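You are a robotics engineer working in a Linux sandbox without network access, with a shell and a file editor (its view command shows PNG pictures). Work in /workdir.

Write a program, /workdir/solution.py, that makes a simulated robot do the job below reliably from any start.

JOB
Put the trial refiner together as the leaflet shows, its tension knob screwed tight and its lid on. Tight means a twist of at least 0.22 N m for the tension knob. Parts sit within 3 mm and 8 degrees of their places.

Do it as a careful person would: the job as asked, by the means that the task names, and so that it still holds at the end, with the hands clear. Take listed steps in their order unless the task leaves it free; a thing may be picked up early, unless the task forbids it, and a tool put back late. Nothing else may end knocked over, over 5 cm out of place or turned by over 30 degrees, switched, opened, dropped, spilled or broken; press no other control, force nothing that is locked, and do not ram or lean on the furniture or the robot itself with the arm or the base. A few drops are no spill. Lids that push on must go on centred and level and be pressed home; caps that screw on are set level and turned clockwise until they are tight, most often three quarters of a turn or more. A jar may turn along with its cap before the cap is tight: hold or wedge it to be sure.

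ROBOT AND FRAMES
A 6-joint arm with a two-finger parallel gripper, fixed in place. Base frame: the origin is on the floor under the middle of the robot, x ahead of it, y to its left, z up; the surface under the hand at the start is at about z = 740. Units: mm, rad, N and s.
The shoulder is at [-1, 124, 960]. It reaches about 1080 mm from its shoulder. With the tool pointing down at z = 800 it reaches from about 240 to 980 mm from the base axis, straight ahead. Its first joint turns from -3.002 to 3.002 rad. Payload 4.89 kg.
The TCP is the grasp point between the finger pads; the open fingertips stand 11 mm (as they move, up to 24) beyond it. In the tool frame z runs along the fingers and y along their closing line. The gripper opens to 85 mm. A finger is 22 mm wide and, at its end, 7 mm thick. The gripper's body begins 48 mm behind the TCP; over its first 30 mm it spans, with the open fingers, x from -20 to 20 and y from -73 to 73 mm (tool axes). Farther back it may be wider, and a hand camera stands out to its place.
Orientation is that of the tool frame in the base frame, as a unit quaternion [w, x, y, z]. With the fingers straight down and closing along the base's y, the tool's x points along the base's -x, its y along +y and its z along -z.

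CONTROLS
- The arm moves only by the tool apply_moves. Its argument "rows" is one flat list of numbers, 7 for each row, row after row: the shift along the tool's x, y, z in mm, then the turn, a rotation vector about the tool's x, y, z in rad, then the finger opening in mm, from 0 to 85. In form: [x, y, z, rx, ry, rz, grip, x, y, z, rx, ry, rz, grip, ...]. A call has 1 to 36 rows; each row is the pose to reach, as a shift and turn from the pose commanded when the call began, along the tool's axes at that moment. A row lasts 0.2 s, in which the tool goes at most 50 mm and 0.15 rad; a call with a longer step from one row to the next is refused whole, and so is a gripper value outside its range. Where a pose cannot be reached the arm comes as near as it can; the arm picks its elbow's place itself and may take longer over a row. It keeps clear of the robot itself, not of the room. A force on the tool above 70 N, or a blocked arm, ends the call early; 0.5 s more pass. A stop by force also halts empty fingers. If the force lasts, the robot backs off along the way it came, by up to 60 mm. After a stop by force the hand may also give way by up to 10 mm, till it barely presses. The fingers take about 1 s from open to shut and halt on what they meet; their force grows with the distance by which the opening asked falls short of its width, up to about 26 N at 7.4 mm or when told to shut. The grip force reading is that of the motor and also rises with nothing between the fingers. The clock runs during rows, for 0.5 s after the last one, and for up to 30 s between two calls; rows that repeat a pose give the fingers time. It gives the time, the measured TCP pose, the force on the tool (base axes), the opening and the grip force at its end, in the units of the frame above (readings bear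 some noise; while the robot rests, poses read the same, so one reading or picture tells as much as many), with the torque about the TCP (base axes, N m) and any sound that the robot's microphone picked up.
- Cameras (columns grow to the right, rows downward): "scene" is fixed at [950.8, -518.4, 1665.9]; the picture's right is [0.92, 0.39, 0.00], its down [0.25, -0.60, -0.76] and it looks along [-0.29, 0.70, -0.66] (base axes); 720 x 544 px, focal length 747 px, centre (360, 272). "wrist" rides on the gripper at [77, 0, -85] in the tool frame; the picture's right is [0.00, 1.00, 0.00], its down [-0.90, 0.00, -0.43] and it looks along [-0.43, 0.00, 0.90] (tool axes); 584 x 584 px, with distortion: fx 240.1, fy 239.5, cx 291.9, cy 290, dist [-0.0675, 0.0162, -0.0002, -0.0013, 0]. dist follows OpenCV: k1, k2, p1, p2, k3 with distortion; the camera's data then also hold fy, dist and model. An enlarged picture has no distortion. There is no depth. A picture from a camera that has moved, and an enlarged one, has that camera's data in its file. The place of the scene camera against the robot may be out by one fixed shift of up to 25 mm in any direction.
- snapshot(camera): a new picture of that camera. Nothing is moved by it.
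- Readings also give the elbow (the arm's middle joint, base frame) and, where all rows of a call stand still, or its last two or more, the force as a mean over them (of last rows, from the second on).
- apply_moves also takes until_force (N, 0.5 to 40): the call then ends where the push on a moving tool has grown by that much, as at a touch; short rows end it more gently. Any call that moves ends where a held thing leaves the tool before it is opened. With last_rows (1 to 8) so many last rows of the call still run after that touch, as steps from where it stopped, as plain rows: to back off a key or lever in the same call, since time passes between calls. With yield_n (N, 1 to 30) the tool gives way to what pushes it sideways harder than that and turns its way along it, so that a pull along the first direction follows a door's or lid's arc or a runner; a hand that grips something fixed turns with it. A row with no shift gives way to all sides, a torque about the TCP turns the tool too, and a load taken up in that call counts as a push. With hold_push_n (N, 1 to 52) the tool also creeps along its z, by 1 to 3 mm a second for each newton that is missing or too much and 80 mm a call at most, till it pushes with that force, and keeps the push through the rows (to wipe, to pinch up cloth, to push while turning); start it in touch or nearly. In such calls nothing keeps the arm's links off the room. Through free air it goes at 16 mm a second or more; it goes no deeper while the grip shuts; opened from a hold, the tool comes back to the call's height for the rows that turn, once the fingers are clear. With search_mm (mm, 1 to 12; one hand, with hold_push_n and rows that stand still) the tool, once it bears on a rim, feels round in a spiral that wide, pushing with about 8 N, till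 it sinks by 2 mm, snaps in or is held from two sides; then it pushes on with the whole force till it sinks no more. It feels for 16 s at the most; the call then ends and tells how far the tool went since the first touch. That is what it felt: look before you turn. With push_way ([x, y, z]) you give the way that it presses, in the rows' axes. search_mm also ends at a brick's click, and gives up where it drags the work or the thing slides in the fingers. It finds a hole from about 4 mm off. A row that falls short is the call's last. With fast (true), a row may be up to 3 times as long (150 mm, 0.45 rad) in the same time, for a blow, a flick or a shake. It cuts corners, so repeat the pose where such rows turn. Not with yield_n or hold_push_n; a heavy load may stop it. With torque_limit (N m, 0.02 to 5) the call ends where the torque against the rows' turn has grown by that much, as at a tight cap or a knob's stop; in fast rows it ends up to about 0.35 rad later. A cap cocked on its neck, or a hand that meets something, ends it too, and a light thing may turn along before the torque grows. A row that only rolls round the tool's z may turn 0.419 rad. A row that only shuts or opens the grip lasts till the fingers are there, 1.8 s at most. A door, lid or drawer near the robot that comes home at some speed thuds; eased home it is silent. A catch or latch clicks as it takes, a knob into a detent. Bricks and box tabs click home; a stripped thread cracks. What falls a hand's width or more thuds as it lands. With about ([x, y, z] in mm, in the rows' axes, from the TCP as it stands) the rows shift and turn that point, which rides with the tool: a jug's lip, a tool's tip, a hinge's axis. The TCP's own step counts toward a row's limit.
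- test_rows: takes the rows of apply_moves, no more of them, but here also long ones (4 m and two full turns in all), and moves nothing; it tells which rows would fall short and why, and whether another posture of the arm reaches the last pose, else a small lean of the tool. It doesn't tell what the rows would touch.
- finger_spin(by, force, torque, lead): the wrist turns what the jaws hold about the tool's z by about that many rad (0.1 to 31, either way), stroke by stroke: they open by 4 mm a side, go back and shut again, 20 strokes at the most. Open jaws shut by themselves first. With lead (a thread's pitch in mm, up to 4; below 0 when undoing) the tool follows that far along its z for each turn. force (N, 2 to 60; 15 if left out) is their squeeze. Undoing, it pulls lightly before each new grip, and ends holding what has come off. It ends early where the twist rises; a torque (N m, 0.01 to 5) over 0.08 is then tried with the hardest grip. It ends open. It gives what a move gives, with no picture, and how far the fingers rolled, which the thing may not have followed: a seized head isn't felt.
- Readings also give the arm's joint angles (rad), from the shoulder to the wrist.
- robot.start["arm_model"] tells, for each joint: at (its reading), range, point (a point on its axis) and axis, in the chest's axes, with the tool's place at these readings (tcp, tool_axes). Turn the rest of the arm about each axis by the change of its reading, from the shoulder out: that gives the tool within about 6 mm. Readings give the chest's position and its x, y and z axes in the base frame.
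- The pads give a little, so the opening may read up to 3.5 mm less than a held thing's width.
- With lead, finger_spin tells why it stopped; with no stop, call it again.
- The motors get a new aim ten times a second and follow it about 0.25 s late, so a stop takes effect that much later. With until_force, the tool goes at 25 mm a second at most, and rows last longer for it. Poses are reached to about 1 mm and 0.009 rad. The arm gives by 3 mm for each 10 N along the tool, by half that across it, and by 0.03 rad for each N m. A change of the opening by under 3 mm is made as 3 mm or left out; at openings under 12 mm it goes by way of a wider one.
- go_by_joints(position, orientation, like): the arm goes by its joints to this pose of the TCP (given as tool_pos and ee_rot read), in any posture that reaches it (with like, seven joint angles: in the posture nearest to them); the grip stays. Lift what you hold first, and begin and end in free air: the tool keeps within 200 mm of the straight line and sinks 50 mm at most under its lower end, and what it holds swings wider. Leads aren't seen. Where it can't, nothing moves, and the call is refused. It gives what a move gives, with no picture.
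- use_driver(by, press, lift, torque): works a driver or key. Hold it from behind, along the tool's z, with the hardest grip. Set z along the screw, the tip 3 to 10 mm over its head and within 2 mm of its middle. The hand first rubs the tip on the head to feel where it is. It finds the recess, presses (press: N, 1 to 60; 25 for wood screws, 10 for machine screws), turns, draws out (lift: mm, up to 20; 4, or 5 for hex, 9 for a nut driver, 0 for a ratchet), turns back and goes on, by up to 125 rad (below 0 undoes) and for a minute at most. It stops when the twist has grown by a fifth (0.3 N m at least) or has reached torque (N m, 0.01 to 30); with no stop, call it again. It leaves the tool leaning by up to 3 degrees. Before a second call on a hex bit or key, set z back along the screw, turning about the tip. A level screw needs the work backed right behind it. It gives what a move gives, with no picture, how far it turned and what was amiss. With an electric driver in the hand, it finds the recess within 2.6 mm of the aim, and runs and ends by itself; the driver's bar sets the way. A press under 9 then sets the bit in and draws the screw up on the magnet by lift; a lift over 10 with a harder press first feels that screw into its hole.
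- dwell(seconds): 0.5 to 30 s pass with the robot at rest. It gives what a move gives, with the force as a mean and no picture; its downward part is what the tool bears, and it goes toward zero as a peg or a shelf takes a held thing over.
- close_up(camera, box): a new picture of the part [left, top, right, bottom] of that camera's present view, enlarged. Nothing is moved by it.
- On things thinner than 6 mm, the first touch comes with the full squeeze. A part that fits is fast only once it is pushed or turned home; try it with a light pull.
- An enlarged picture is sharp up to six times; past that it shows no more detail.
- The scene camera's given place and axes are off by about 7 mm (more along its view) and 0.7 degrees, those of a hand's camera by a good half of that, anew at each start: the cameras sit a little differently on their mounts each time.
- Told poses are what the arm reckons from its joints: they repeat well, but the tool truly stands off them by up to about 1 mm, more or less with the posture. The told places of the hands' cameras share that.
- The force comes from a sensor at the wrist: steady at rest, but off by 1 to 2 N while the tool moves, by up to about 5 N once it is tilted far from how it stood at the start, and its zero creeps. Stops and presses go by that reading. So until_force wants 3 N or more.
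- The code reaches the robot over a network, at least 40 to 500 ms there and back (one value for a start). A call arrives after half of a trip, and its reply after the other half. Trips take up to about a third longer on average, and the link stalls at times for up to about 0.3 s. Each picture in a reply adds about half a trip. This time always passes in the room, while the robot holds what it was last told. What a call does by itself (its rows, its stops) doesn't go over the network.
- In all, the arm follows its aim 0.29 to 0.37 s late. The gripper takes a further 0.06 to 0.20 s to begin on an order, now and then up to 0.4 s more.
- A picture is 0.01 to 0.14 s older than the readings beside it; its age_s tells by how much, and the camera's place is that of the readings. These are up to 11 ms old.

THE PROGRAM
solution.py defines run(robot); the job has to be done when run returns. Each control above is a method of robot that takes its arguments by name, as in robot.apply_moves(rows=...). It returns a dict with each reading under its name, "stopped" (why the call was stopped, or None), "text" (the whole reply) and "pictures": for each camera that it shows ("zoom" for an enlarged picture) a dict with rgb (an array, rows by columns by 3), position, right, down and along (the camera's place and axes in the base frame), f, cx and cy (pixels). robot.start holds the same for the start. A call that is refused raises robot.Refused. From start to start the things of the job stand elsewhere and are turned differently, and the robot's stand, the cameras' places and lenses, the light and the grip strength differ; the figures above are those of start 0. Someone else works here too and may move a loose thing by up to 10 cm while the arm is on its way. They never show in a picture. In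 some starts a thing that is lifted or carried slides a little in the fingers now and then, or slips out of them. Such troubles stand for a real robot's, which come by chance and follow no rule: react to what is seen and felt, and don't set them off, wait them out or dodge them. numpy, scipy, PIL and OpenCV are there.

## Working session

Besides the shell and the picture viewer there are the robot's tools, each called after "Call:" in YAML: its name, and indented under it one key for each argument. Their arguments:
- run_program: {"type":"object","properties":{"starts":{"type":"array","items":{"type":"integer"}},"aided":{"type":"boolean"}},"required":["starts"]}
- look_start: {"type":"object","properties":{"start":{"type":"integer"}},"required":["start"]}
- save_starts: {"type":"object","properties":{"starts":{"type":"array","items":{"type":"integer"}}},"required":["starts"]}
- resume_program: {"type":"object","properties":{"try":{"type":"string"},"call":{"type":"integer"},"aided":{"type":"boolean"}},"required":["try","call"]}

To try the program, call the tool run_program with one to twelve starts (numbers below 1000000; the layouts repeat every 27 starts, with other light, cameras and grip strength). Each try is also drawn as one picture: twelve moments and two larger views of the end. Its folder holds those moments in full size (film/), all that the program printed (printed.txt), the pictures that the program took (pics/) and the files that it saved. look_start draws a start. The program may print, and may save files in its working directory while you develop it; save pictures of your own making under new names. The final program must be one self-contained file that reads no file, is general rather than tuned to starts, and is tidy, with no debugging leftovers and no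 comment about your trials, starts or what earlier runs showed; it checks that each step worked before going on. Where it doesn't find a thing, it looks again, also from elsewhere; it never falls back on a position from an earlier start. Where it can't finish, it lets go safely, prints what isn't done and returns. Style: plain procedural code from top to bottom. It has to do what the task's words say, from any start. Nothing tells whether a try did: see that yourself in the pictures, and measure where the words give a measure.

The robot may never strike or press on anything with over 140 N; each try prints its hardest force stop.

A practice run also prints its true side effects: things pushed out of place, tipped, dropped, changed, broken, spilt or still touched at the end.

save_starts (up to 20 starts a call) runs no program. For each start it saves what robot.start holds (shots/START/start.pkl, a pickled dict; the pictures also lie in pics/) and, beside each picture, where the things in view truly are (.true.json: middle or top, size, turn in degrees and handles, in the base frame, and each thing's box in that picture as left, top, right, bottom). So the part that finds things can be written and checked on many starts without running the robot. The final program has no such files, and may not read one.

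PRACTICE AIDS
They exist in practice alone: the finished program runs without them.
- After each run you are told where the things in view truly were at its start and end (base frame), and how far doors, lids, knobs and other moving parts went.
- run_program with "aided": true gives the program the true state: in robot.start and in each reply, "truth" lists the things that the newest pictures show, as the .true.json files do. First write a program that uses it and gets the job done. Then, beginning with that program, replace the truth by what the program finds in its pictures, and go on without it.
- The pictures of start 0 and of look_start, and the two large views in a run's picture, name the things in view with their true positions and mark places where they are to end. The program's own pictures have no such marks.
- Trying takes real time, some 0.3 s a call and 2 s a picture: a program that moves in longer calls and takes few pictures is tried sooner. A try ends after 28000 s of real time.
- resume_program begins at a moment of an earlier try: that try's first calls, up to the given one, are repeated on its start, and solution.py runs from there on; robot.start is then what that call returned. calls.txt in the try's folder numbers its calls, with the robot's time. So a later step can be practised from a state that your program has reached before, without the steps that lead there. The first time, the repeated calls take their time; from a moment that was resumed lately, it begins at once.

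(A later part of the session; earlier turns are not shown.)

```bash
cd /workdir; cat dev/p5_task.py
```

```text
# ---------------------------------------------------------------- going about and looking

def has_slipped():
    return S['held'] is not None and S['width'] < max(1.3, S['held']['width'] - 4.5)


def go(goal, **options):
    """Move through free air; anything that ends the move early is trouble."""
    stopped = move(goal, **options)
    if has_slipped():
        raise Trouble('it has slipped out of the fingers')
    if stopped:
        raise Trouble(stopped)


def sag():
    """How much lower than expected the held part may hang if it slides in the fingers."""
    return 45 if S['held']['kind'] == 'drum' else 10


def is_free(tool, things, floor):
    """Whether the hand and what it holds keep well clear of the things, and floor mm over the table."""
    bodies = [(hand_shape(round(S['width'])), tool)]
    if S['held']:
        bodies.append((SHAPES[S['held']['kind']], shift(z=-sag()) @ tool @ S['held']['held']))
    return wrist_clearance(tool, things) > 10 and all(
        put(pose, outline(shape))[:, 2].min() > S['table'] + floor and clearance(shape, pose, things) > 11
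        for shape, pose in bodies)


def travel(goal):
    """Go up, across at the lowest free height, and down to a pose."""
    start, things = S['aim'], surroundings()
    way = norm((goal - start)[:2, 3])
    swing = abs(roll_of(goal) - roll_of(start)) + angle(start[:3, 2], goal[:3, 2])
    shares = np.linspace(0, 1, int(way / 18 + swing / 0.18) + 2)
    shares = shares[np.argsort(np.arange(len(shares)) * 0.618 % 1)]
    for height in np.arange(min(start[2, 3], goal[2, 3]), S['table'] + 450, 15):
        up, over = (within_reach(shift(z=max(0, height - pose[2, 3])) @ pose) for pose in (start, goal))
        if all(is_free(between(up, over, share), things, 70 if way > 80 else 25) for share in shares):
            break
    for pose in (up, over):
        if norm(pose - S['aim']) > 0.01 and norm(pose - goal) > 0.01:
            go(pose, pace=30 if S['held'] else 45)
    go(goal, pace=25 if S['held'] else 35, rest=2)


def look(point, span):
    """An enlarged picture, from where the hand camera is, of what lies within span mm of a point."""
    lens = S['robot'].start['pictures']['wrist']
    x, y, z = put(inv(S['tool'] @ CAMERA), point)
    scale = lens['f'] / z * (1 + lens['dist'][0] * min(1.5, (x * x + y * y) / z ** 2))
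    half = np.clip(scale * span, 49, 200)
    u, v = np.clip([lens['cx'] + scale * x, lens['cy'] + scale * y], half, 583 - half)
    reply = S['robot'].close_up(camera='wrist', box=[int(u - half), int(v - half), int(u + half), int(v + half)])
    picture = adopt(reply['pictures']['zoom'])
    tool = picture['pose'] @ inv(CAMERA)
    S['offset'] = S['offset'] + 0.3 * (tool - S['tool'])[:3, 3]
    S['tool'] = tool
    return dict(picture, pose=picture['pose'] @ S['mount'], wood=S['wood'], hand=[(hand_shape(S['width'])[5:], tool)])


def view(point, height, roll, span):
    """Point the open hand at a point, from about this far and as steeply as the arm can, and look at it."""
    things = surroundings()
    for back in range(height, 520, 25):
        along = DOWN[:3, 2]
        for _ in range(60):
            along = unit(along - 0.03 * way_into_reach(point - back * along, along))
        tool = within_reach(rolled(point - back * along, along, roll))
        if is_free(tool, things, 40):
            travel(tool)
            if S['grip'] < 85:
                set_grip(85)
            return look(point, span)
    raise Trouble('a place cannot be looked at')


def close_views(kind, pose):
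    size = radius(SHAPES[kind])
    return [view(pose[:3, 3], 130 if size > 60 else 100, roll, size + 25) for roll in (-1.0, 1.0)]


def near(point, but=None):
    """The things that may hide something at a point."""
    return [(shape, pose) for shape, pose in surroundings(but) if distance(shape, put(inv(pose), point)) < 110]


def ground(point, kind=None):
    """The point under this one on the table or, if it is there, the board, the drum's floor or a lid that may bear a part."""
    if S['fitted'] and norm((point - S['base'][:3, 3])[:2]) < 91:
        return np.r_[point[:2], S['base'][2, 3] + 10]
    on_board = any((np.abs(put(inv(pose), point)[:2]) < [135, 55]).all() for other, pose in S['fixtures'] if other == 'board')
    on_lid = any(norm((point - lid[:3, 3])[:2]) < 94 for lid in lids_under(kind))
    return np.r_[point[:2], S['table'] + (9.5 if on_lid else 8 * on_board)]


# ---------------------------------------------------------------- finding the base and the parts

def sight_base():
    """A rough pose of the base, seen from over the red patches that the cameras show."""
    home = S['aim']
    for swing in (0, 0.5, -0.5):
        go(shift(*SHOULDER) @ turn(z=swing) @ shift(*-SHOULDER) @ shift(z=max(0, S['table'] + 350 - home[2, 3])) @ home)
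        scene = dict(adopt(S['robot'].snapshot(camera='scene')['pictures']['scene']), wood=WOOD)
        for patch in red_patches(scene) or red_patches(look(put(S['tool'], [0, 0, 300]), 500)):
            picture = view(patch, 340, 0, 260)
            picture['wood'] = S['wood'] = wood_near(picture, ground(patch))
            for score, poses in sightings('base', picture, ground(patch), 150, 1):
                if score > 0.3:
                    return poses[0], picture
    raise Trouble('the base was not found')


def feel_platter():
    """The platter's height, as the fingertips feel it beside the spindle."""
    tool = rolled(S['base'][:3, 3], DOWN[:3, 2], 0) @ shift(-45, 0, -fingertip(0))
    set_grip(0)
    travel(shift(z=12) @ tool)
    move(shift(z=-5) @ tool, pace=1.5, until_force=4)
    push(5, 12)
    level = S['tool'][2, 3] - fingertip(0) + 0.2
    go(shift(z=130) @ tool, pace=20)
    return level


def measure_base():
    """Measure the base from all round and by touch, which also tells how the hand camera sits on its mount."""
    S['base'], first = sight_base()
    centre = S['base'][:3, 3]
    front = heading(S['base'][:, 0])
    front += QUARTER * np.round((heading(centre - SHOULDER) - front) / QUARTER)
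    pictures = [first]
    for way, lean, height in ((-2.1, 0, 190), (-QUARTER, 0.45, 230), (0, 0.5, 230), (0, 0, 170), (QUARTER, 0.45, 230), (2.1, 0, 190)):
        travel(within_reach(shift(*centre) @ turn(z=front + way) @ turn(y=-lean) @ DOWN @ shift(z=-height)))
        pictures.append(look(centre, 165))
    S['base'], support = fit(SHAPES['base'], S['base'], pictures, [20, 20, 3, 0.003, 0.003, 0.1],
                             (12, 8, 5, 3, 2, 1, 1), calibrate=True)
    if support < 0.4:
        raise Trouble('the base could not be measured')
    base = fit(SHAPES['base'], shift(z=feel_platter() - S['base'][2, 3]) @ S['base'], pictures,
               [5, 5, 0.001, 0.003, 0.003, 0.02], (3, 2, 1, 1), calibrate=True)[0]
    base = shift(*base[:3, 3]) @ turn(z=heading(base[:, 0]))
    S['base'] = max(base, base @ turn(z=QUARTER), key=lambda pose: vent_contrast(pose, pictures))
    S['table'] = base[2, 3] - 70


def is_taken(kind, pose, but=None):
    """Whether a sighting falls on something that is known to be another thing."""
    for other, place in [('base', S['base'])] + S['fixtures'] + S['loose']:
        point = put(inv(place), pose[:3, 3])
        if other == 'base':
            taken = distance(SHAPES['base'], point) < 0
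        elif other == 'leaflet':
            taken = abs(point[0]) < 210 and point[1] > -163 and -200 < point[2] < 0
        elif other == 'board' or (kind, other) == ('collar', 'wiper') or place is but:
            taken = False
        else:
            taken = norm((place - pose)[:2, 3]) < (30 if other == 'lid' and lids_under(kind) else 0.75 * radius(SHAPES[other]))
        if taken:
            return True
    return False


def survey(roll=0.0):
    """Look over the table round the base, and note where the leaflet, the board and the loose parts are."""
    frame = shift(*S['base'][:2, 3], S['table']) @ turn(z=heading(S['base'][:, 3]))
    places = [(-120, y) for y in (-450, -150, 150, 450)] + [(170, y) for y in (450, 150, -150, -450)]
    pictures = [view(put(frame, [x, y, 0]), 400, roll, 270) for x, y in places]
    middles = [on_level(picture, np.array(picture['rgb'].shape[:2]) / 2, S['table']) for picture in pictures]
    if not S['fixtures']:
        S['fixtures'] = [('leaflet', leaflet_in(pictures[4:])[1])]
    S['loose'] = [(kind, pose) for kind, pose in S['loose'] if is_over_refiner(pose)]
    for kind in list(LOOKS)[1:]:
        known = [other for other, _ in S['fitted'] + S['fixtures'] + S['loose']]
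        wanted = (ORDER + ['board']).count(kind) - known.count(kind)
        found = [(score - 0.15 * sum(other == kind and norm((place - poses[0])[:2, 3]) < 15 for other, place in S['doubts']), poses[0])
                 for picture, middle in zip(pictures, middles) if wanted
                 for score, poses in sightings(kind, picture, middle, 330, 3)]
        for score, pose in sorted(found, key=lambda sighting: -sighting[0]):
            if wanted and score > 0.35 and not is_taken(kind, pose):
                wanted -= 1
                if kind == 'board':
                    S['fixtures'].append((kind, measure_board(pose)))
                else:
                    S['loose'].append((kind, pose))


def measure_board(pose):
    picture = view(pose[:3, 3], 300, 0, 230)
    for _, poses in sightings('board', picture, ground(pose[:3, 3]), 120, 1):
        pose = settle('board', poses, [picture], ())[1]
    return pose


def crossing(first, a, second, b):
    """The point on one picture's ray through a that comes nearest to another picture's ray through b."""
    rays = np.c_[a - first['pose'][:3, 3], second['pose'][:3, 3] - b]
    length = np.linalg.lstsq(rays, (second['pose'] - first['pose'])[:3, 3], rcond=None)[0][0]
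    return first['pose'][:3, 3] + length * rays[:, 0]


def refresh_neighbours(picture, but):
    """Bring the small things round a part up to date from a picture of it."""
    for k, (kind, pose) in enumerate(S['loose']):
        if pose is not but and radius(SHAPES[kind]) < 60 and norm((pose - but)[:2, 3]) < 110:
            for score, poses in sightings(kind, picture, ground(pose[:3, 3], kind), 20, 1):
                if score > 0.5:
                    S['loose'][k] = kind, settle(kind, poses, [picture], ())[1]


def measure(kind, guess):
    """Find a part near its last known pose, from two sides. Returns its pose, the pictures and the fit's support."""
    size = radius(SHAPES[kind])
    for roll, other in ((0, 2.1), (-2.1, 0), (2.1, -2.1)):
        first = view(guess[:3, 3], 240 if size > 60 else 170, roll, 190 if size > 60 else 130)
        spot = ground(guess[:3, 3], kind)
        seen = [(score, poses) for score, poses in sightings(kind, first, spot, 115, 3)
                if score > 0.3 and not is_taken(kind, poses[0], guess)]
        if not seen:
            continue
        score, poses = max(seen, key=lambda sighting: sighting[0] - norm((sighting[1][0] - guess)[:2, 3]) / 600)
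        ray = (poses[0] - first['pose'])[:3, 3]
        poses = [shift(*ray * (ground(poses[0][:3, 3], kind) - spot)[2] / ray[2]) @ pose for pose in poses]
        place = poses[0][:3, 3]
        refresh_neighbours(first, guess)
        second = view(place, 130 if size > 60 else 100, other, size + 35)
        raised = []
        for _, again in sightings(kind, second, ground(place, kind), 20, 1) if kind in ('wiper', 'roller') else ():
            middle = crossing(first, place, second, again[0][:3, 3])
            raised = [shift(*middle - pose[:3, 3]) @ pose for pose in again] if norm(middle - place) < 25 else []
        support, pose = max((settle(kind, starts, [first, second], near(place, guess)) for starts in (poses, raised) if starts),
                            key=lambda result: result[0])
        if kind == 'carrier' and pose[2, 2] > 0.7 and not shows_notches(pose, [first, second]):
            pose = pose @ turn(y=np.pi)
        if score + support > 1.0:
            return pose, [first, second], support
    return None


def measure_on_refiner(kind, guess, least=0.5):
    """Like measure, for a part that should be at a pose on the refiner or higher; least is the support needed."""
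    pictures, screens = close_views(kind, guess), near(guess[:3, 3], guess)
    pose, support = max((fit(SHAPES[kind], shift(z=up) @ guess @ turn(z=yaw), pictures, [2, 2, 3, 0.05, 0.05, 0.04], (3, 2, 1), screens)
                         for up in (0, 6, 12, 18) for yaw in ((0, 0.35, 0.7) if kind == 'knob' else (0,))),
                        key=lambda result: result[1] - 0.01 * abs((result[0] - guess)[2, 3]))
    return (pose, pictures, support) if support > least else None


def is_over_refiner(pose):
    return (np.abs((inv(S['base']) @ pose)[:2, 3]) < 100).all()


def forget(pose):
    S['loose'] = [thing for thing in S['loose'] if thing[1] is not pose]


def find(kind):
    """Measure a loose part of a kind, the one handled last first; look the table over again if it is not where it was."""
    for roll in (None, 0.0, 1.2, -1.2):
        if roll is not None:
            survey(roll)
        for guess in [pose for other, pose in S['loose'] if other == kind][-1:]:
            raised = is_over_refiner(guess) and guess[2, 3] > S['base'][2, 3] + 18
            found = measure_on_refiner(kind, guess) if raised else measure(kind, guess)
            forget(guess)
            if found:
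                S['loose'].append((kind, found[0]))
                return found
            S['doubts'].append((kind, guess))
    return None


# ---------------------------------------------------------------- handling a part

def grasp(job, pose, pictures, support):
    """Take hold of a part as planned, after a last look whether it is still there.

    A part that the last look misses twice in the same place is only hidden from it.
    """
    kind, shape = job['kind'], SHAPES[job['kind']]
    set_grip(job['opening'])
    travel(job['take'] @ shift(z=-70 if kind == 'drum' else -40))
    last, screens = look(pose[:3, 3], radius(shape) + 20), near(pose[:3, 3], pose)
    seen, still = fit(shape, pose, [last], [3, 3, 0.3, 0.004, 0.004, 0.05], (3, 2, 1), screens)
    aside = norm(np.cross((seen - pose)[:3, 3], unit((pose - last['pose'])[:3, 3])))
    if still > 0.5 * support and aside < 2.5:
        pictures = pictures + [last]
    elif norm((pose - S['missed'])[:3, 3]) > 3:
        S['missed'] = pose
        raise Trouble('it is not where it was measured')
    better = fit(shape, pose, pictures, [1, 1, 0.05, 0.004, 0.004, 0.02], (1.5, 1), screens)[0]
    take = better @ inv(pose) @ job['take']
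    S['failed'].append(take)
    if move(take, pace=5, rest=1, until_force=5) and norm((S['tool'] - take)[:3, 3]) > 2.5:
        raise Trouble('the fingers met something on the way to it')
    set_grip(job['width'] - 6 if kind == 'seal' else 0)
    if not -3.5 < S['width'] - job['width'] < 2.5:
        raise Trouble(f"it is not in the fingers, which read {S['width']} mm")
    S['failed'].pop()
    forget(pose)
    held = shift(*put(inv(S['tool']), take[:3, 3]) * [1, 0, 1]) @ job['held']
    S['held'] = dict(kind=kind, width=job['width'], held=held, home=pose)
    if kind in ('drum', 'carrier'):
        S['spots'].append(ground(pose[:3, 3]))


def regauge():
    """Look whether the held part has slid or turned in the fingers, and note where it is if so."""
    kind, held = S['held']['kind'], S['held']['held']
    pictures = [look((S['tool'] @ held)[:3, 3], radius(SHAPES[kind]) + 15)]
    tool, axes = S['tool'], S['tool'][:3, :3]
    firm, support = fit(SHAPES[kind], tool @ held, pictures, [0.7, 0.5, 0.7, 0.01, 0.02, 0.01], (1.5, 1, 0.7), axes=axes)
    if kind == 'drum':
        held, spread, tips = inv(tool) @ firm, [3, 3, 5, 0.05, 0.05, 0.02], [turn(x=tip) for tip in (0, 0.07, -0.07)]
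    else:
        spread, tips = [2, 0.3, 5, 0.02, 0.2, 0.02], [turn(y=tip) for tip in (0, 0.25, -0.25)]
    slid, better = max((fit(SHAPES[kind], shift(z=-down) @ tool @ tip @ held, pictures, spread, (8, 5, 3, 2, 1, 0.7), axes=axes)
                        for down in (0, 6) for tip in tips), key=lambda result: result[1])
    if max(support, better) < 0.33 or kind == 'wiper' and better > support + 0.3:
        raise Trouble('it has turned in the fingers')
    S['held']['held'] = inv(tool) @ slid if better > support + 0.2 and kind != 'wiper' else held


def follow_carrier(pictures):
    """Measure the carrier anew, which has some play on the spindle. Returns the move that it has made."""
    k = [kind for kind, _ in S['fitted']].index('carrier')
    carrier = S['fitted'][k][1]
    screens = near(carrier[:3, 3], carrier)
    if S['held']:
        screens.append((SHAPES[S['held']['kind']], S['tool'] @ S['held']['held']))
    seen, support = max((fit(SHAPES['carrier'], carrier @ turn(z=yaw), pictures, [0.4, 0.4, 0.3, 0.02, 0.01, 0.05],
                             (3, 2, 1, 0.7), screens, carrier[:3, :3]) for yaw in (0, 0.05, -0.05)), key=lambda result: result[1])
    if support > 0.4:
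        S['fitted'][k] = 'carrier', shift(*seen[:2, 3], carrier[2, 3]) @ turn(z=heading(seen[:, 0]))
    return S['fitted'][k][1] @ inv(carrier)


def height_over(goal):
    return (S['tool'] @ S['held']['held'] - goal)[2, 3]


def push(force, rows=8, way=np.zeros(3), **options):
    """Press straight down, standing still or going a level way."""
    poses = [shift(*way * (k + 1) / rows) @ S['aim'] for k in range(rows)]
    return send(poses, hold_push_n=force, push_way=[float(v) for v in -S['aim'][2, :3]], **options)


def lower(seat):
    """Bring the held part over its seat and feel it down, to where it is home or may be let go."""
    kind = S['held']['kind']
    entry, drop = SEATS[kind][1:]
    for _ in range(3):
        hover = entry + 6 + sag()
        travel(shift(z=hover) @ seat @ inv(S['held']['held']))
        regauge()
        if kind in ('roller', 'wiper', 'block'):
            seat = follow_carrier([look(seat[:3, 3], 85)]) @ seat
        tool, things = seat @ inv(S['held']['held']), surroundings()
        lowest = next((h for h in range(0, drop, 2) if room_for(shift(z=h) @ tool, S['held']['width'] + 6, things) > 1.2), drop)
        enough = {'wiper': drop + 1.5, 'roller': max(lowest, 6) + 3, 'knob': 2.2, 'lid': 2.2}.get(kind, drop + 5)
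        go(shift(z=entry + 5) @ tool, pace=5, rest=1)
        move(shift(z=lowest if lowest > 4 else -2) @ tool, pace=2.5, until_force=4)
        for _ in range(0 if kind in ('roller', 'wiper') else 3):
            if height_over(seat) > enough and not has_slipped():
                push(6, search_mm=3)
        if has_slipped():
            raise Trouble('it has slipped out of the fingers')
        if height_over(seat) < enough:
            return
        go(shift(z=hover - height_over(seat)) @ S['aim'], pace=8)
    raise Trouble('it does not go down into its place')


def let_go(lift):
    opening = max(16, S['held']['width'] + 6)
    S['held'] = None
    set_grip(opening)
    go(within_reach(shift(z=lift) @ S['aim']), pace=10)


def put_down(pose):
    """Feel the held part down towards a pose, until something bears it."""
    tool = pose @ inv(S['held']['held'])
    travel(shift(z=15 + sag()) @ tool)
    move(shift(z=-2) @ tool, pace=2.5, until_force=12 if S['held']['kind'] == 'drum' else 4)


def recover():
    """Get the hand empty and clear, putting back what it holds. Returns whether a part was left on the refiner."""
    held = S['held']
    set_grip(S['grip'])
    if held and S['width'] > S['grip'] + 1.3:
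        held['width'] = S['width']
        try:
            put_down(held['home'])
        except Trouble:
            if not has_slipped():
                move(shift(z=S['table'] - S['aim'][2, 3]) @ S['aim'], pace=8, until_force=4)
    left = S['tool'] @ held['held'] if held else None
    S['held'] = None
    set_grip(S['width'] + 10)
    move(within_reach(S['aim'] @ shift(z=-70)), pace=10)
    if held and not is_over_refiner(left):
        S['loose'].append((held['kind'], shift(*ground(left[:3, 3], held['kind']))))
    return bool(held) and is_over_refiner(left)


# ---------------------------------------------------------------- putting the refiner together

ORDER = ['drum', 'seal', 'carrier', 'roller', 'roller', 'wiper', 'wiper', 'block', 'spring', 'collar', 'knob', 'lid']
TIGHT = 0.33        # N m: the 0.22 asked for, with a margin for what rubs under the knob
THREAD = 1.25       # mm for each turn of the knob


def fitted(kind):
    return [pose for other, pose in S['fitted'] if other == kind]


def seat_of(kind):
    """Where the next part of a kind belongs."""
    frame = S['base']
    if kind in ('roller', 'wiper', 'block'):
        frame = fitted('carrier')[0] @ shift(z=-SEATS['carrier'][0])
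    side = -1 if fitted(kind) else 1
    return (frame @ shift(45 * side * (kind == 'roller'), 59.3 * side * (kind == 'wiper'), SEATS[kind][0])
            @ turn(y=QUARTER * (kind == 'roller')))


def handiest(tools):
    """Of these tool poses and their half turns, the one that needs the least roll of the wrist."""
    tools = [tool @ half for tool in tools for half in (np.eye(4), turn(z=np.pi))]
    return min(tools, key=lambda tool: abs(roll_of(tool)) - 10 * reachable(tool))


def press(kind):
    """Press a part down into its seat, with a finger on each side of its middle."""
    seat = seat_of(kind)
    top = put(seat, outline(SHAPES[kind]))[:, 2].max()
    tool = handiest([shift(*seat[:2, 3], top + fingertip(13)) @ turn(z=heading(seat[:, 1]) - QUARTER) @ DOWN])
    above = shift(z=S['base'][2, 3] + 122 - top) @ tool
    set_grip(13)
    travel(above)
    move(shift(z=-1) @ tool, pace=5, until_force=5)
    for force in (18, 35) if kind == 'carrier' else (10,):
        push(force, 10)
        if (S['tool'] - tool)[2, 3] < 1.5:
            break
    go(above, pace=12)


def spin(turns):
    """Turn the knob stroke by stroke. Returns why that stopped early, or None."""
    reply = read(S['robot'].finger_spin(by=2 * np.pi * turns, force=15, torque=0.28, lead=float(np.sign(turns) * THREAD)))
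    S['aim'], S['grip'] = S['tool'], float(S['width'])
    return reply['stopped']


def twist_home():
    """Turn the knob on in small steps with the hardest grip. Returns the twist that it then bears at rest."""
    go(S['aim'] @ turn(z=-np.pi / 3 * np.ceil(max(0, roll_of(S['aim'])) * 3 / np.pi)), rest=3)
    idle, twist = S['reply']['torque'][2], 0.0
    set_grip(0)
    for _ in range(36):
        send([S['aim'] @ turn(z=0.05)] * 2)
        twist = S['reply']['torque'][2] - idle
        if twist > TIGHT:
            break
    set_grip(48)
    return twist


def tighten():
    """Screw down the knob that the fingers hold on the spindle; one that jammed high is turned back first."""
    S['held'] = None
    if S['twist'] > TIGHT:
        spin(-1.5)
        set_grip(0)
    S['twist'] = 0.0
    push(8)
    for _ in range(6):
        if spin(2):
            S['twist'] = twist_home()
        if S['twist'] > TIGHT:
            break
    go(shift(z=40) @ S['aim'], pace=10)


def square_carrier():
    """The knob drags the carrier round within its play; push it back by a rail until it is square with the base."""
    square = S['base'] @ shift(z=SEATS['carrier'][0])
    side, further = 0, 2.5
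    for _ in range(4):
        follow_carrier(close_views('carrier', square))
        askew = heading((inv(square) @ fitted('carrier')[0])[:, 0])
        if abs(askew) < 0.015:
            return
        side, further = np.sign(askew), np.clip(further + 58 * askew * side, 0, 5)
        tool = handiest([square @ same @ shift(47 * side, 46, 4 + fingertip(0)) @ DOWN for same in symmetries('carrier')])
        outward = square[:3, 1] * np.sign(square[:3, 1] @ (tool - square)[:3, 3])
        beside = shift(*outward * (58 * abs(askew) + 2.5)) @ tool
        set_grip(0)
        travel(shift(z=50) @ beside)
        if not move(beside, pace=4, rest=1, until_force=4):
            move(shift(*-outward * further) @ tool, pace=1.5, rest=2, until_force=15)
            go(beside, pace=3)
        go(shift(z=50) @ beside, pace=10)
    print('The carrier may stand a little askew.')


def drag(kind, pose):
    """Draw a part that the fingers cannot get round into the open, with their tips on its top."""
    forget(pose)
    job = plan_drag(kind, pose, seat_of(kind))
    if not job:
        S['loose'].insert(0, (kind, pose))
        raise Trouble('there is no way to take it')
    tool, way = job
    S['loose'].append((kind, shift(*way) @ pose))
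    S['disturbed'].add(kind)
    set_grip(0)
    travel(shift(z=20) @ tool)
    if move(shift(z=-20) @ tool, pace=2.5, until_force=4):
        push(5, 24, way)
    go(within_reach(shift(z=40) @ S['aim']), pace=10)


def bring(kind, pose, pictures, support):
    """Take a part to its seat or, if no grip serves for that, to a better spot. Returns whether it went to its seat."""
    job = plan_move(kind, pose, seat_of(kind))
    if not job:
        drag(kind, pose)
        return False
    grasp(job, pose, pictures, support)
    if kind != 'knob' or norm((pose - S['base'])[:2, 3]) > 4:
        go(within_reach(shift(z=25) @ S['aim']), pace=5)
        if not job['seats']:
            put_down(job['goal'])
            let_go(30)
            S['loose'].append((kind, job['goal']))
            return False
        lower(job['goal'])
    if kind == 'knob':
        tighten()
        return True
    if kind == 'lid':
        push(15)
    let_go(SEATS[kind][1])
    if kind == 'carrier':
        press(kind)
    return True


def is_seated(kind, least):
    """Look whether a part sits in its seat, pressing it down if it stands high; note it as fitted or as loose."""
    seat = shift(z=-8 * (kind == 'knob')) @ seat_of(kind)
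    for pressed in (kind in ('drum', 'seal', 'knob', 'lid'), True):
        found = measure_on_refiner(kind, seat, least)
        if not found:
            if kind == 'seal':
                S['loose'].append((kind, shift(*ground(seat[:3, 3]))))
            return False
        pose = found[0]
        centred = norm((pose - seat)[:2, 3]) < 4
        down = (pose - seat)[2, 3] < {'seal': 8, 'lid': 2}.get(kind, 4.5) and angle(pose[:3, 2], seat[:3, 2]) < 0.14
        if centred and down and (kind != 'knob' or S['twist'] > TIGHT):
            S['fitted'].append((kind, seat))
            return True
        if pressed or not centred:
            break
        press(kind)
    S['loose'].append((kind, pose))
    return False


def fit_part(kind):
    """Get a part into its seat, in several goes if need be."""
    for attempt in range(12):
        try:
            if attempt % 3 == 2:
                survey()
            found = find(kind)
            if not found:
                break
            if bring(kind, *found) and is_seated(kind, 0.35):
                return
        except (Trouble, S['robot'].Refused) as trouble:
            print(f'The {kind}: {trouble}.')
            S['disturbed'].add(kind)
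            if recover() and is_seated(kind, 0.6):
                return
    raise Trouble(f'the {kind} could not be found or fitted')


def run(robot):
    S.update(robot=robot, grip=85.0, held=None, table=740.0, wood=WOOD, mount=np.eye(4), base=shift(z=-1000), twist=0.0,
             missed=np.eye(4), fixtures=[], fitted=[], loose=[], spots=[], doubts=[], failed=[], disturbed=set())
    S['aim'] = adopt(robot.start['pictures']['wrist'])['pose'] @ inv(CAMERA)
    S['offset'] = S['aim'][:3, 3] - robot.start['tool_pos']
    read(robot.start)
    try:
        measure_base()
        survey()
        for kind in ORDER:
            fit_part(kind)
            if kind == 'knob':
                square_carrier()
        print(f"The refiner is put together; its knob bore a twist of {S['twist']:.2f} N m.")
    except (Trouble, robot.Refused) as trouble:
        print(f"Not done: {', '.join(ORDER[len(S['fitted']):])}; {trouble}.")
        recover()
```

```bash
cd /workdir; cat dev/p3a_fit.py dev/p3b_find.py
```

```text
# ---------------------------------------------------------------- measuring in pictures

def adopt(picture):
    """Add the camera's pose, corrected as far as it is known, and the hand's place to a picture."""
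    pose = np.eye(4)
    pose[:3] = np.c_[picture['right'], picture['down'], picture['along'], picture['position']]
    return dict(picture, pose=pose, tone=np.sqrt(picture['rgb'].astype(np.float32) + 10), hand=[])


def pixels(picture, points):
    q = put(inv(picture['pose']), points)
    return picture['f'] * q[..., :2] / np.maximum(q[..., 2:], 1) + [picture['cx'], picture['cy']]


def on_level(picture, pixel, level):
    """Where the ray through a pixel meets a level plane."""
    ray = picture['pose'][:3, :3] @ [pixel[0] - picture['cx'], pixel[1] - picture['cy'], picture['f']]
    return picture['pose'][:3, 3] + ray * (level - picture['pose'][2, 3]) / min(ray[2], -1)


def sample(image, spots):
    flat = spots.reshape(len(spots), -1, 2).astype(np.float32)
    found = cv2.remap(image, flat, None, cv2.INTER_LINEAR, borderMode=cv2.BORDER_REPLICATE)
    return found.reshape(spots.shape[:-1] + image.shape[2:])


def visible_edges(picture, shape, pose, screens):
    """The pieces of a shape's edges that neither it, the hand nor the screens hide."""
    eye = picture['pose'][:3, 3]
    points, spans = edges(shape, np.clip(radius(shape) / 14, 1.5, 6), put(inv(pose), eye))
    keep = np.arange(len(points))
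    for other, place in [(shape, pose)] + picture['hand'] + list(screens):
        start = put(inv(place) @ pose, points[keep])
        rays = start[:, None] + unit(put(inv(place), eye) - start)[:, None] * np.geomspace(0.8, 220, 44)[:, None]
        keep = keep[distance(other, rays).min(1) > (-0.15 if other is shape else 0.3)]
    return points[keep], spans[keep]


def nearest_edges(picture, points, spans, reach):
    """For each edge piece: the picture's normal to it, the way in mm to an edge within reach, and its weight."""
    middle = pixels(picture, points)
    along = pixels(picture, points + spans) - middle
    normal = unit(along[:, ::-1] * [1, -1])
    scale = picture['f'] / np.median(put(inv(picture['pose']), points)[:, 2])
    step = max(0.5, reach * scale / 10)
    spots = (middle[:, None, None] + normal[:, None, None] * step * np.arange(-11, 12)[:, None, None]
             + along[:, None, None] * np.linspace(-0.5, 0.5, 5)[:, None])
    tones = sample(cv2.GaussianBlur(picture['tone'], (0, 0), max(0.7, 0.7 * step)), spots).mean(2)
    slope = norm(tones[:, 2:] - tones[:, :-2], axis=2)
    peak = (slope[:, 1:-1] >= slope[:, 2:]) & (slope[:, 1:-1] >= slope[:, :-2])
    best = np.argmax(slope[:, 1:-1] * peak * np.exp(-0.5 * (np.arange(-9, 10) / 6) ** 2), 1) + 1
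    before, top, after = (slope[np.arange(len(best)), best + k] for k in (-1, 0, 1))
    way = (best - 10 + np.clip(0.5 * (before - after) / (before - 2 * top + after - 1e-6), -0.5, 0.5)) * step / scale
    inside = ((middle > 4) & (middle < np.array(picture['rgb'].shape[1::-1]) - 5)).all(1)
    usable = inside & (norm(along, axis=1) > 0.25 * scale * norm(spans, axis=1))
    return normal[usable], way[usable], (np.clip(top / 0.6 - 0.15, 0, 1) * peak.any(1))[usable], points[usable]


def fit(shape, pose, pictures, spread, reaches=(4, 2, 1), screens=(), axes=np.eye(3), calibrate=False):
    """Bring a shape's edges onto those in the pictures.

    spread tells how far the pose may be off, as shifts along and turns about the given axes. With calibrate
    the hand camera's mount is corrected too. Returns the pose and the share of the edges that were found.
    """
    stiffness = 1 / np.r_[spread, np.array([8, 8, 15, 0.02, 0.02, 0.02]) * (1 if calibrate else 1e-6)] ** 2
    moved, support = np.zeros(12), 0.0
    for level, reach in enumerate(reaches):
        if level % 2 == 0:
            outlines = [visible_edges(picture, shape, pose, screens) for picture in pictures]
        for _ in range(2):
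            rows, ways, weights = [], [], []
            for picture, (points, spans) in zip(pictures, outlines):
                if len(points) < 8:
                    continue
                normal, way, weight, points = nearest_edges(picture, put(pose, points), spans @ pose[:3, :3].T, reach)
                q = put(inv(picture['pose']), points)
                push = np.c_[normal, -(normal * q[:, :2]).sum(1) / q[:, 2]]
                world = push @ picture['pose'][:3, :3].T
                rows.append(np.c_[world @ axes, np.cross(points - pose[:3, 3], world) @ axes, -push, np.cross(push, q)])
                ways.append(way)
                weights.append(weight)
            if sum(map(len, ways)) < 8:
                return pose, 0.0
            rows, ways, weights = np.vstack(rows), np.hstack(ways), np.hstack(weights)
            change = np.zeros(12)
            for width in reach * np.array([0.6, 0.4, 0.25, 0.15, 0.15]) + 0.1:
                trust = weights / (1 + ((ways - rows @ change) / width) ** 2) / (3 * width) ** 2
                change = np.linalg.solve(rows.T * trust @ rows + np.diag(stiffness),
                                         rows.T * trust @ ways - stiffness * moved)
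            moved += change
            pose = shift(*pose[:3, 3] + axes @ change[:3]) @ turn(*axes @ change[3:6]) @ shift(*-pose[:3, 3]) @ pose
            support = np.mean(weights * (np.abs(ways - rows @ change) < 0.5))
            if calibrate:
                S['mount'] = S['mount'] @ from_row(change[6:])
                for picture in pictures:
                    picture['pose'] = picture['pose'] @ from_row(change[6:])
    return pose, support


# ---------------------------------------------------------------- recognising things

def silhouette(shape, project, size):
    """A mask of the shape, whose points project gives the pixels for."""
    mask = np.zeros(size, np.uint8)
    circle = np.array([[np.cos(t), np.sin(t), 0] for t in np.arange(24) * np.pi / 12])
    corners = np.array([[x, y, z] for x in (-1, 1) for y in (-1, 1) for z in (-1, 1)])

    def filled(points):
        outline = cv2.convexHull(np.clip(16 * project(points), -1e6, 1e6).astype(np.int32))
        return cv2.fillConvexPoly(np.zeros(size, np.uint8), outline, 1, shift=4)

    for form, centre, extent in shape:
        if form == 'box':
            mask |= filled(centre + corners * extent)
        else:
            ends = np.add(centre, [[0, 0, extent[2]], [0, 0, -extent[2]]])
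            hole = filled(ends[0] + circle * extent[1]) & filled(ends[1] + circle * extent[1]) if extent[1] else 0
            mask |= filled(np.vstack([end + circle * extent[0] for end in ends])) & (1 - hole)
    return mask


def ramp(value, none, full):
    return np.clip((value - none) / (full - none), 0, 1)


def blur(image, width):
    return cv2.GaussianBlur(image.astype(np.float32), (0, 0), width)


def tints(picture):
    """Log brightness, and log red and blue against green, of each pixel."""
    tone = np.log(blur(picture['rgb'], 0.8) + 8)
    return tone[..., 1], tone[..., ::2] - tone[..., 1:2]


def wood_near(picture, centre):
    """The table's tint in a ring round the base."""
    ring = [centre + [r * np.cos(t), r * np.sin(t), 0] for r in range(130, 200, 10) for t in np.arange(0, 6.28, 0.05)]
    found = sample(tints(picture)[1], pixels(picture, np.array(ring)))
    found = found[norm(found - WOOD, axis=1) < 0.16]
    return np.median(found, 0) if len(found) > 20 else WOOD


def materials(picture):
    """How much each pixel looks like each material, judged against the table's colour."""
    if 'looks' not in picture:
        light, tint = tints(picture)
        wood = picture['wood']
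        for _ in range(3):
            table = norm(tint - wood, axis=2) < 0.05
            wood = np.median(tint[table], 0) if table.mean() > 0.03 else wood
        red, blue = np.moveaxis(tint - wood, 2, 0)
        usual = np.median(light[table] if table.any() else light)
        light = light - usual - blur((light - usual) * table, 30) / (blur(table, 30) + 0.01)
        speck = max(3, 2.2 * picture['f'] / (picture['pose'][2, 3] - S['table']))
        grain = np.sqrt(blur((light - blur(light, speck)) ** 2, speck))
        plain = ramp(blue, 0.42, 0.32) * ramp(blue, -0.3, -0.15) * ramp(red, 0.2, 0.1)
        grey = plain * ramp(blue, 0.035, 0.09)
        free = 1 - sum(silhouette(shape, lambda p: pixels(picture, put(pose, p)), light.shape)
                       for shape, pose in picture['hand'])
        looks = {'wood': ramp(np.abs(red + blue), 0.12, 0.06) * ramp(blue, 0.08, 0.04) * ramp(blue, -0.4, -0.3),
                 'red': ramp(red, 0.3, 0.5),
                 'blue': ramp(blue, 0.25, 0.42) * ramp(red, -0.12, -0.25),
                 'brass': ramp(blue, -0.3, -0.48) * ramp(red, 0.55, 0.4),
                 'beech': ramp(blue, -0.05, -0.11) * ramp(blue, -0.45, -0.33) * ramp(red, 0.05, 0.1) * ramp(red, 0.4, 0.3),
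                 'dark': plain * ramp(light, -0.45, -0.7),
                 'grey': grey,
                 'clear': grey * ramp(np.abs(light + 0.12), 0.4, 0.25) * ramp(grain, 0.1, 0.05),
                 'steel': grey * np.maximum(ramp(light, -0.2, -0.35), ramp(grain, 0.05, 0.1)),
                 'mottled': grey * ramp(grain, 0.04, 0.08),
                 'paper': plain * ramp(blue, 0.03, 0.08) * ramp(light, -0.3, -0.1)}
        picture['looks'] = {name: (look * free).astype(np.float32) for name, look in looks.items()}
    return picture['looks']


WOOD = np.array([0.15, -0.26])
QUARTER = np.pi / 2

# What each thing looks like, and the ways it can lie: its middle's height, its tilts about its x and its y,
# and after how much of a turn about the vertical it looks the same again.
LOOKS = {
    'base': ('red', [(70, 0, 0, 90)]),
    'board': ('beech', [(4, 0, 0, 360)]),
    'lid': ('clear', [(14, 0, 0, 1)]),
    'drum': ('steel', [(38, 0, 0, 1)]),
    'carrier': ('grey', [(9, 0, 0, 180)]),
    'wiper': ('blue', [(6.2, 0, 81, 360)]),
    'seal': ('red', [(3, 0, 0, 1)]),
    'collar': ('brass', [(4, 0, 0, 1)]),
    'roller': ('mottled', [(30, 0, 90, 180), (26, 0, 19, 360)]),
    'block': ('dark', [(7, 0, 0, 180)]),
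    'knob': ('dark', [(15, 0, 0, 60)]),
    'spring': ('mottled', [(13, 0, 0, 1)]),
}

# Further ways in which a part may lie once it has been disturbed.
TOPPLED = {
    'seal': [(14.3, 0, 90, 180)],
    'carrier': [(71.7, 0, 90, 360)],
    'block': [(12, 90, 0, 180), (25, 0, 90, 180)],
    'collar': [(12.3, 0, 90, 180)],
    'knob': [(16.5, 0, 90, 360), (13.7, 0, 67, 360), (15, 0, 180, 60)],
    'spring': [(9, 0, 90, 180)],
}


def resting(kind, step):
    """The poses in which a thing can lie on a level top at the origin, step degrees apart."""
    ways = LOOKS[kind][1] + (TOPPLED.get(kind, []) if kind in S['disturbed'] else [])
    return [shift(z=height) @ turn(z=np.radians(yaw)) @ turn(np.radians(x), np.radians(y))
            for height, x, y, period in ways for yaw in range(0, period, step)]


def lids_under(kind):
    """The loose lid's pose, in a list, if a part of this kind may have come to lie on it."""
    return [pose for other, pose in S['loose'] if other == 'lid' != kind and kind in S['disturbed']]


def compare(kind, picture, spot, window, step):
    """Match a thing's silhouette, as it would look lying at spot, with the picture up to window mm from there.

    Returns for each resting pose a map of scores over the ground, and the width of the maps' cells.
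    """
    shape = [tube(93, 0, 37, 38)] if kind == 'drum' else SHAPES[kind]
    cell = np.clip(radius(shape) / 24, 0.7, 6)
    half, wide = int((1.6 * radius(shape) + 8) / cell), int(window / cell)
    eye, poses = picture['pose'][:3, 3] - spot, resting(kind, step)
    level = poses[0][2, 3]
    x, y = np.meshgrid(*2 * [cell * np.arange(-half - wide, half + wide + 1)])
    spots = pixels(picture, spot + np.dstack([x, y, 0 * x + level])).astype(np.float32)
    look, wood = (cv2.remap(materials(picture)[name], spots, None, cv2.INTER_LINEAR) for name in (LOOKS[kind][0], 'wood'))
    for lid in lids_under(kind):
        wood[np.hypot(x + spot[0] - lid[0, 3], y + spot[1] - lid[1, 3]) < 94] = 1

    def ground(points):
        return (eye[:2] + (points - eye)[:, :2] * (level - eye[2]) / np.minimum(points[:, 2:] - eye[2], -1)) / cell + half

    maps = []
    for pose in poses:
        inner = silhouette(shape, lambda p: ground(put(pose, p)), (2 * half + 1,) * 2).astype(np.float32)
        band = (blur(inner, max(2.5, 3 / cell)) > 0.04) * (1 - inner)
        band /= band.sum() + 1
        score = cv2.matchTemplate(look, inner / (inner.sum() + 1) - band, cv2.TM_CCORR)
        surround = cv2.matchTemplate(wood, band, cv2.TM_CCORR) if spot[2] < S['table'] + 20 else 1
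        maps.append(np.float32(score * ramp(surround, 0.1, 0.45)))
    return poses, np.array(maps), cell


def sightings(kind, picture, spot, window, count):
    """The likeliest places of a thing in a picture: a list of (score, poses), the best pose first."""
    _, maps, cell = compare(kind, picture, spot, window, 10 if radius(SHAPES[kind]) > 60 else 30)
    rough, found = maps.max(0), []
    for _ in range(count):
        _, score, _, peak = cv2.minMaxLoc(rough)
        if score < 0.15:
            break
        cv2.circle(rough, peak, int(radius(SHAPES[kind]) / cell), 0, -1)
        place = spot + np.r_[cell * (np.array(peak) - len(rough) // 2), 0]
        poses, maps, _ = compare(kind, picture, place, 6 + 0.2 * radius(SHAPES[kind]), 6)
        peaks = [cv2.minMaxLoc(scores)[1::2] for scores in maps]
        poses = [shift(*place) @ shift(*cell * (np.array(at) - len(maps[0]) // 2)) @ pose for (_, at), pose in zip(peaks, poses)]
        ranked = sorted(zip((score for score, _ in peaks), poses), key=lambda entry: -entry[0])
        best_of_each_way = [pose for k, (_, pose) in enumerate(ranked) if kind in S['disturbed']
                            and all(abs((pose - other)[2, 3]) + abs((pose - other)[2, 2]) > 0.1 for _, other in ranked[:k])]
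        found.append((ranked[0][0], best_of_each_way + [pose for score, pose in ranked if score > 0.9 * ranked[0][0] - 0.01]))
    return sorted(found, key=lambda sighting: -sighting[0])


def settle(kind, poses, pictures, screens):
    """The best fit to the pictures, out of those that begin at clearly different ones of these poses.

    A thing is taken to rest on a level top unless the pictures clearly show it propped up.
    """
    starts, results = [], []
    for pose in poses:
        if len(starts) < 6 and all(norm(as_row(inv(other) @ pose)[3:]) > 0.3 for other in starts):
            starts.append(pose)
            ways = [([4, 4, 0.05, 0.004, 0.004, 0.1], 0.13 if kind == 'wiper' else 0.04), ([4, 4, 4, 0.15, 0.15, 0.1], 0)]
            for spread, trust in ways[:2 if abs(pose[2, 2]) < 0.97 or kind in S['disturbed'] else 1]:
                fitted, support = fit(SHAPES[kind], pose, pictures, spread, (6, 4, 2.5, 1.5, 1), screens)
                results.append((support + trust, fitted))
    return max(results, key=lambda result: result[0])
```

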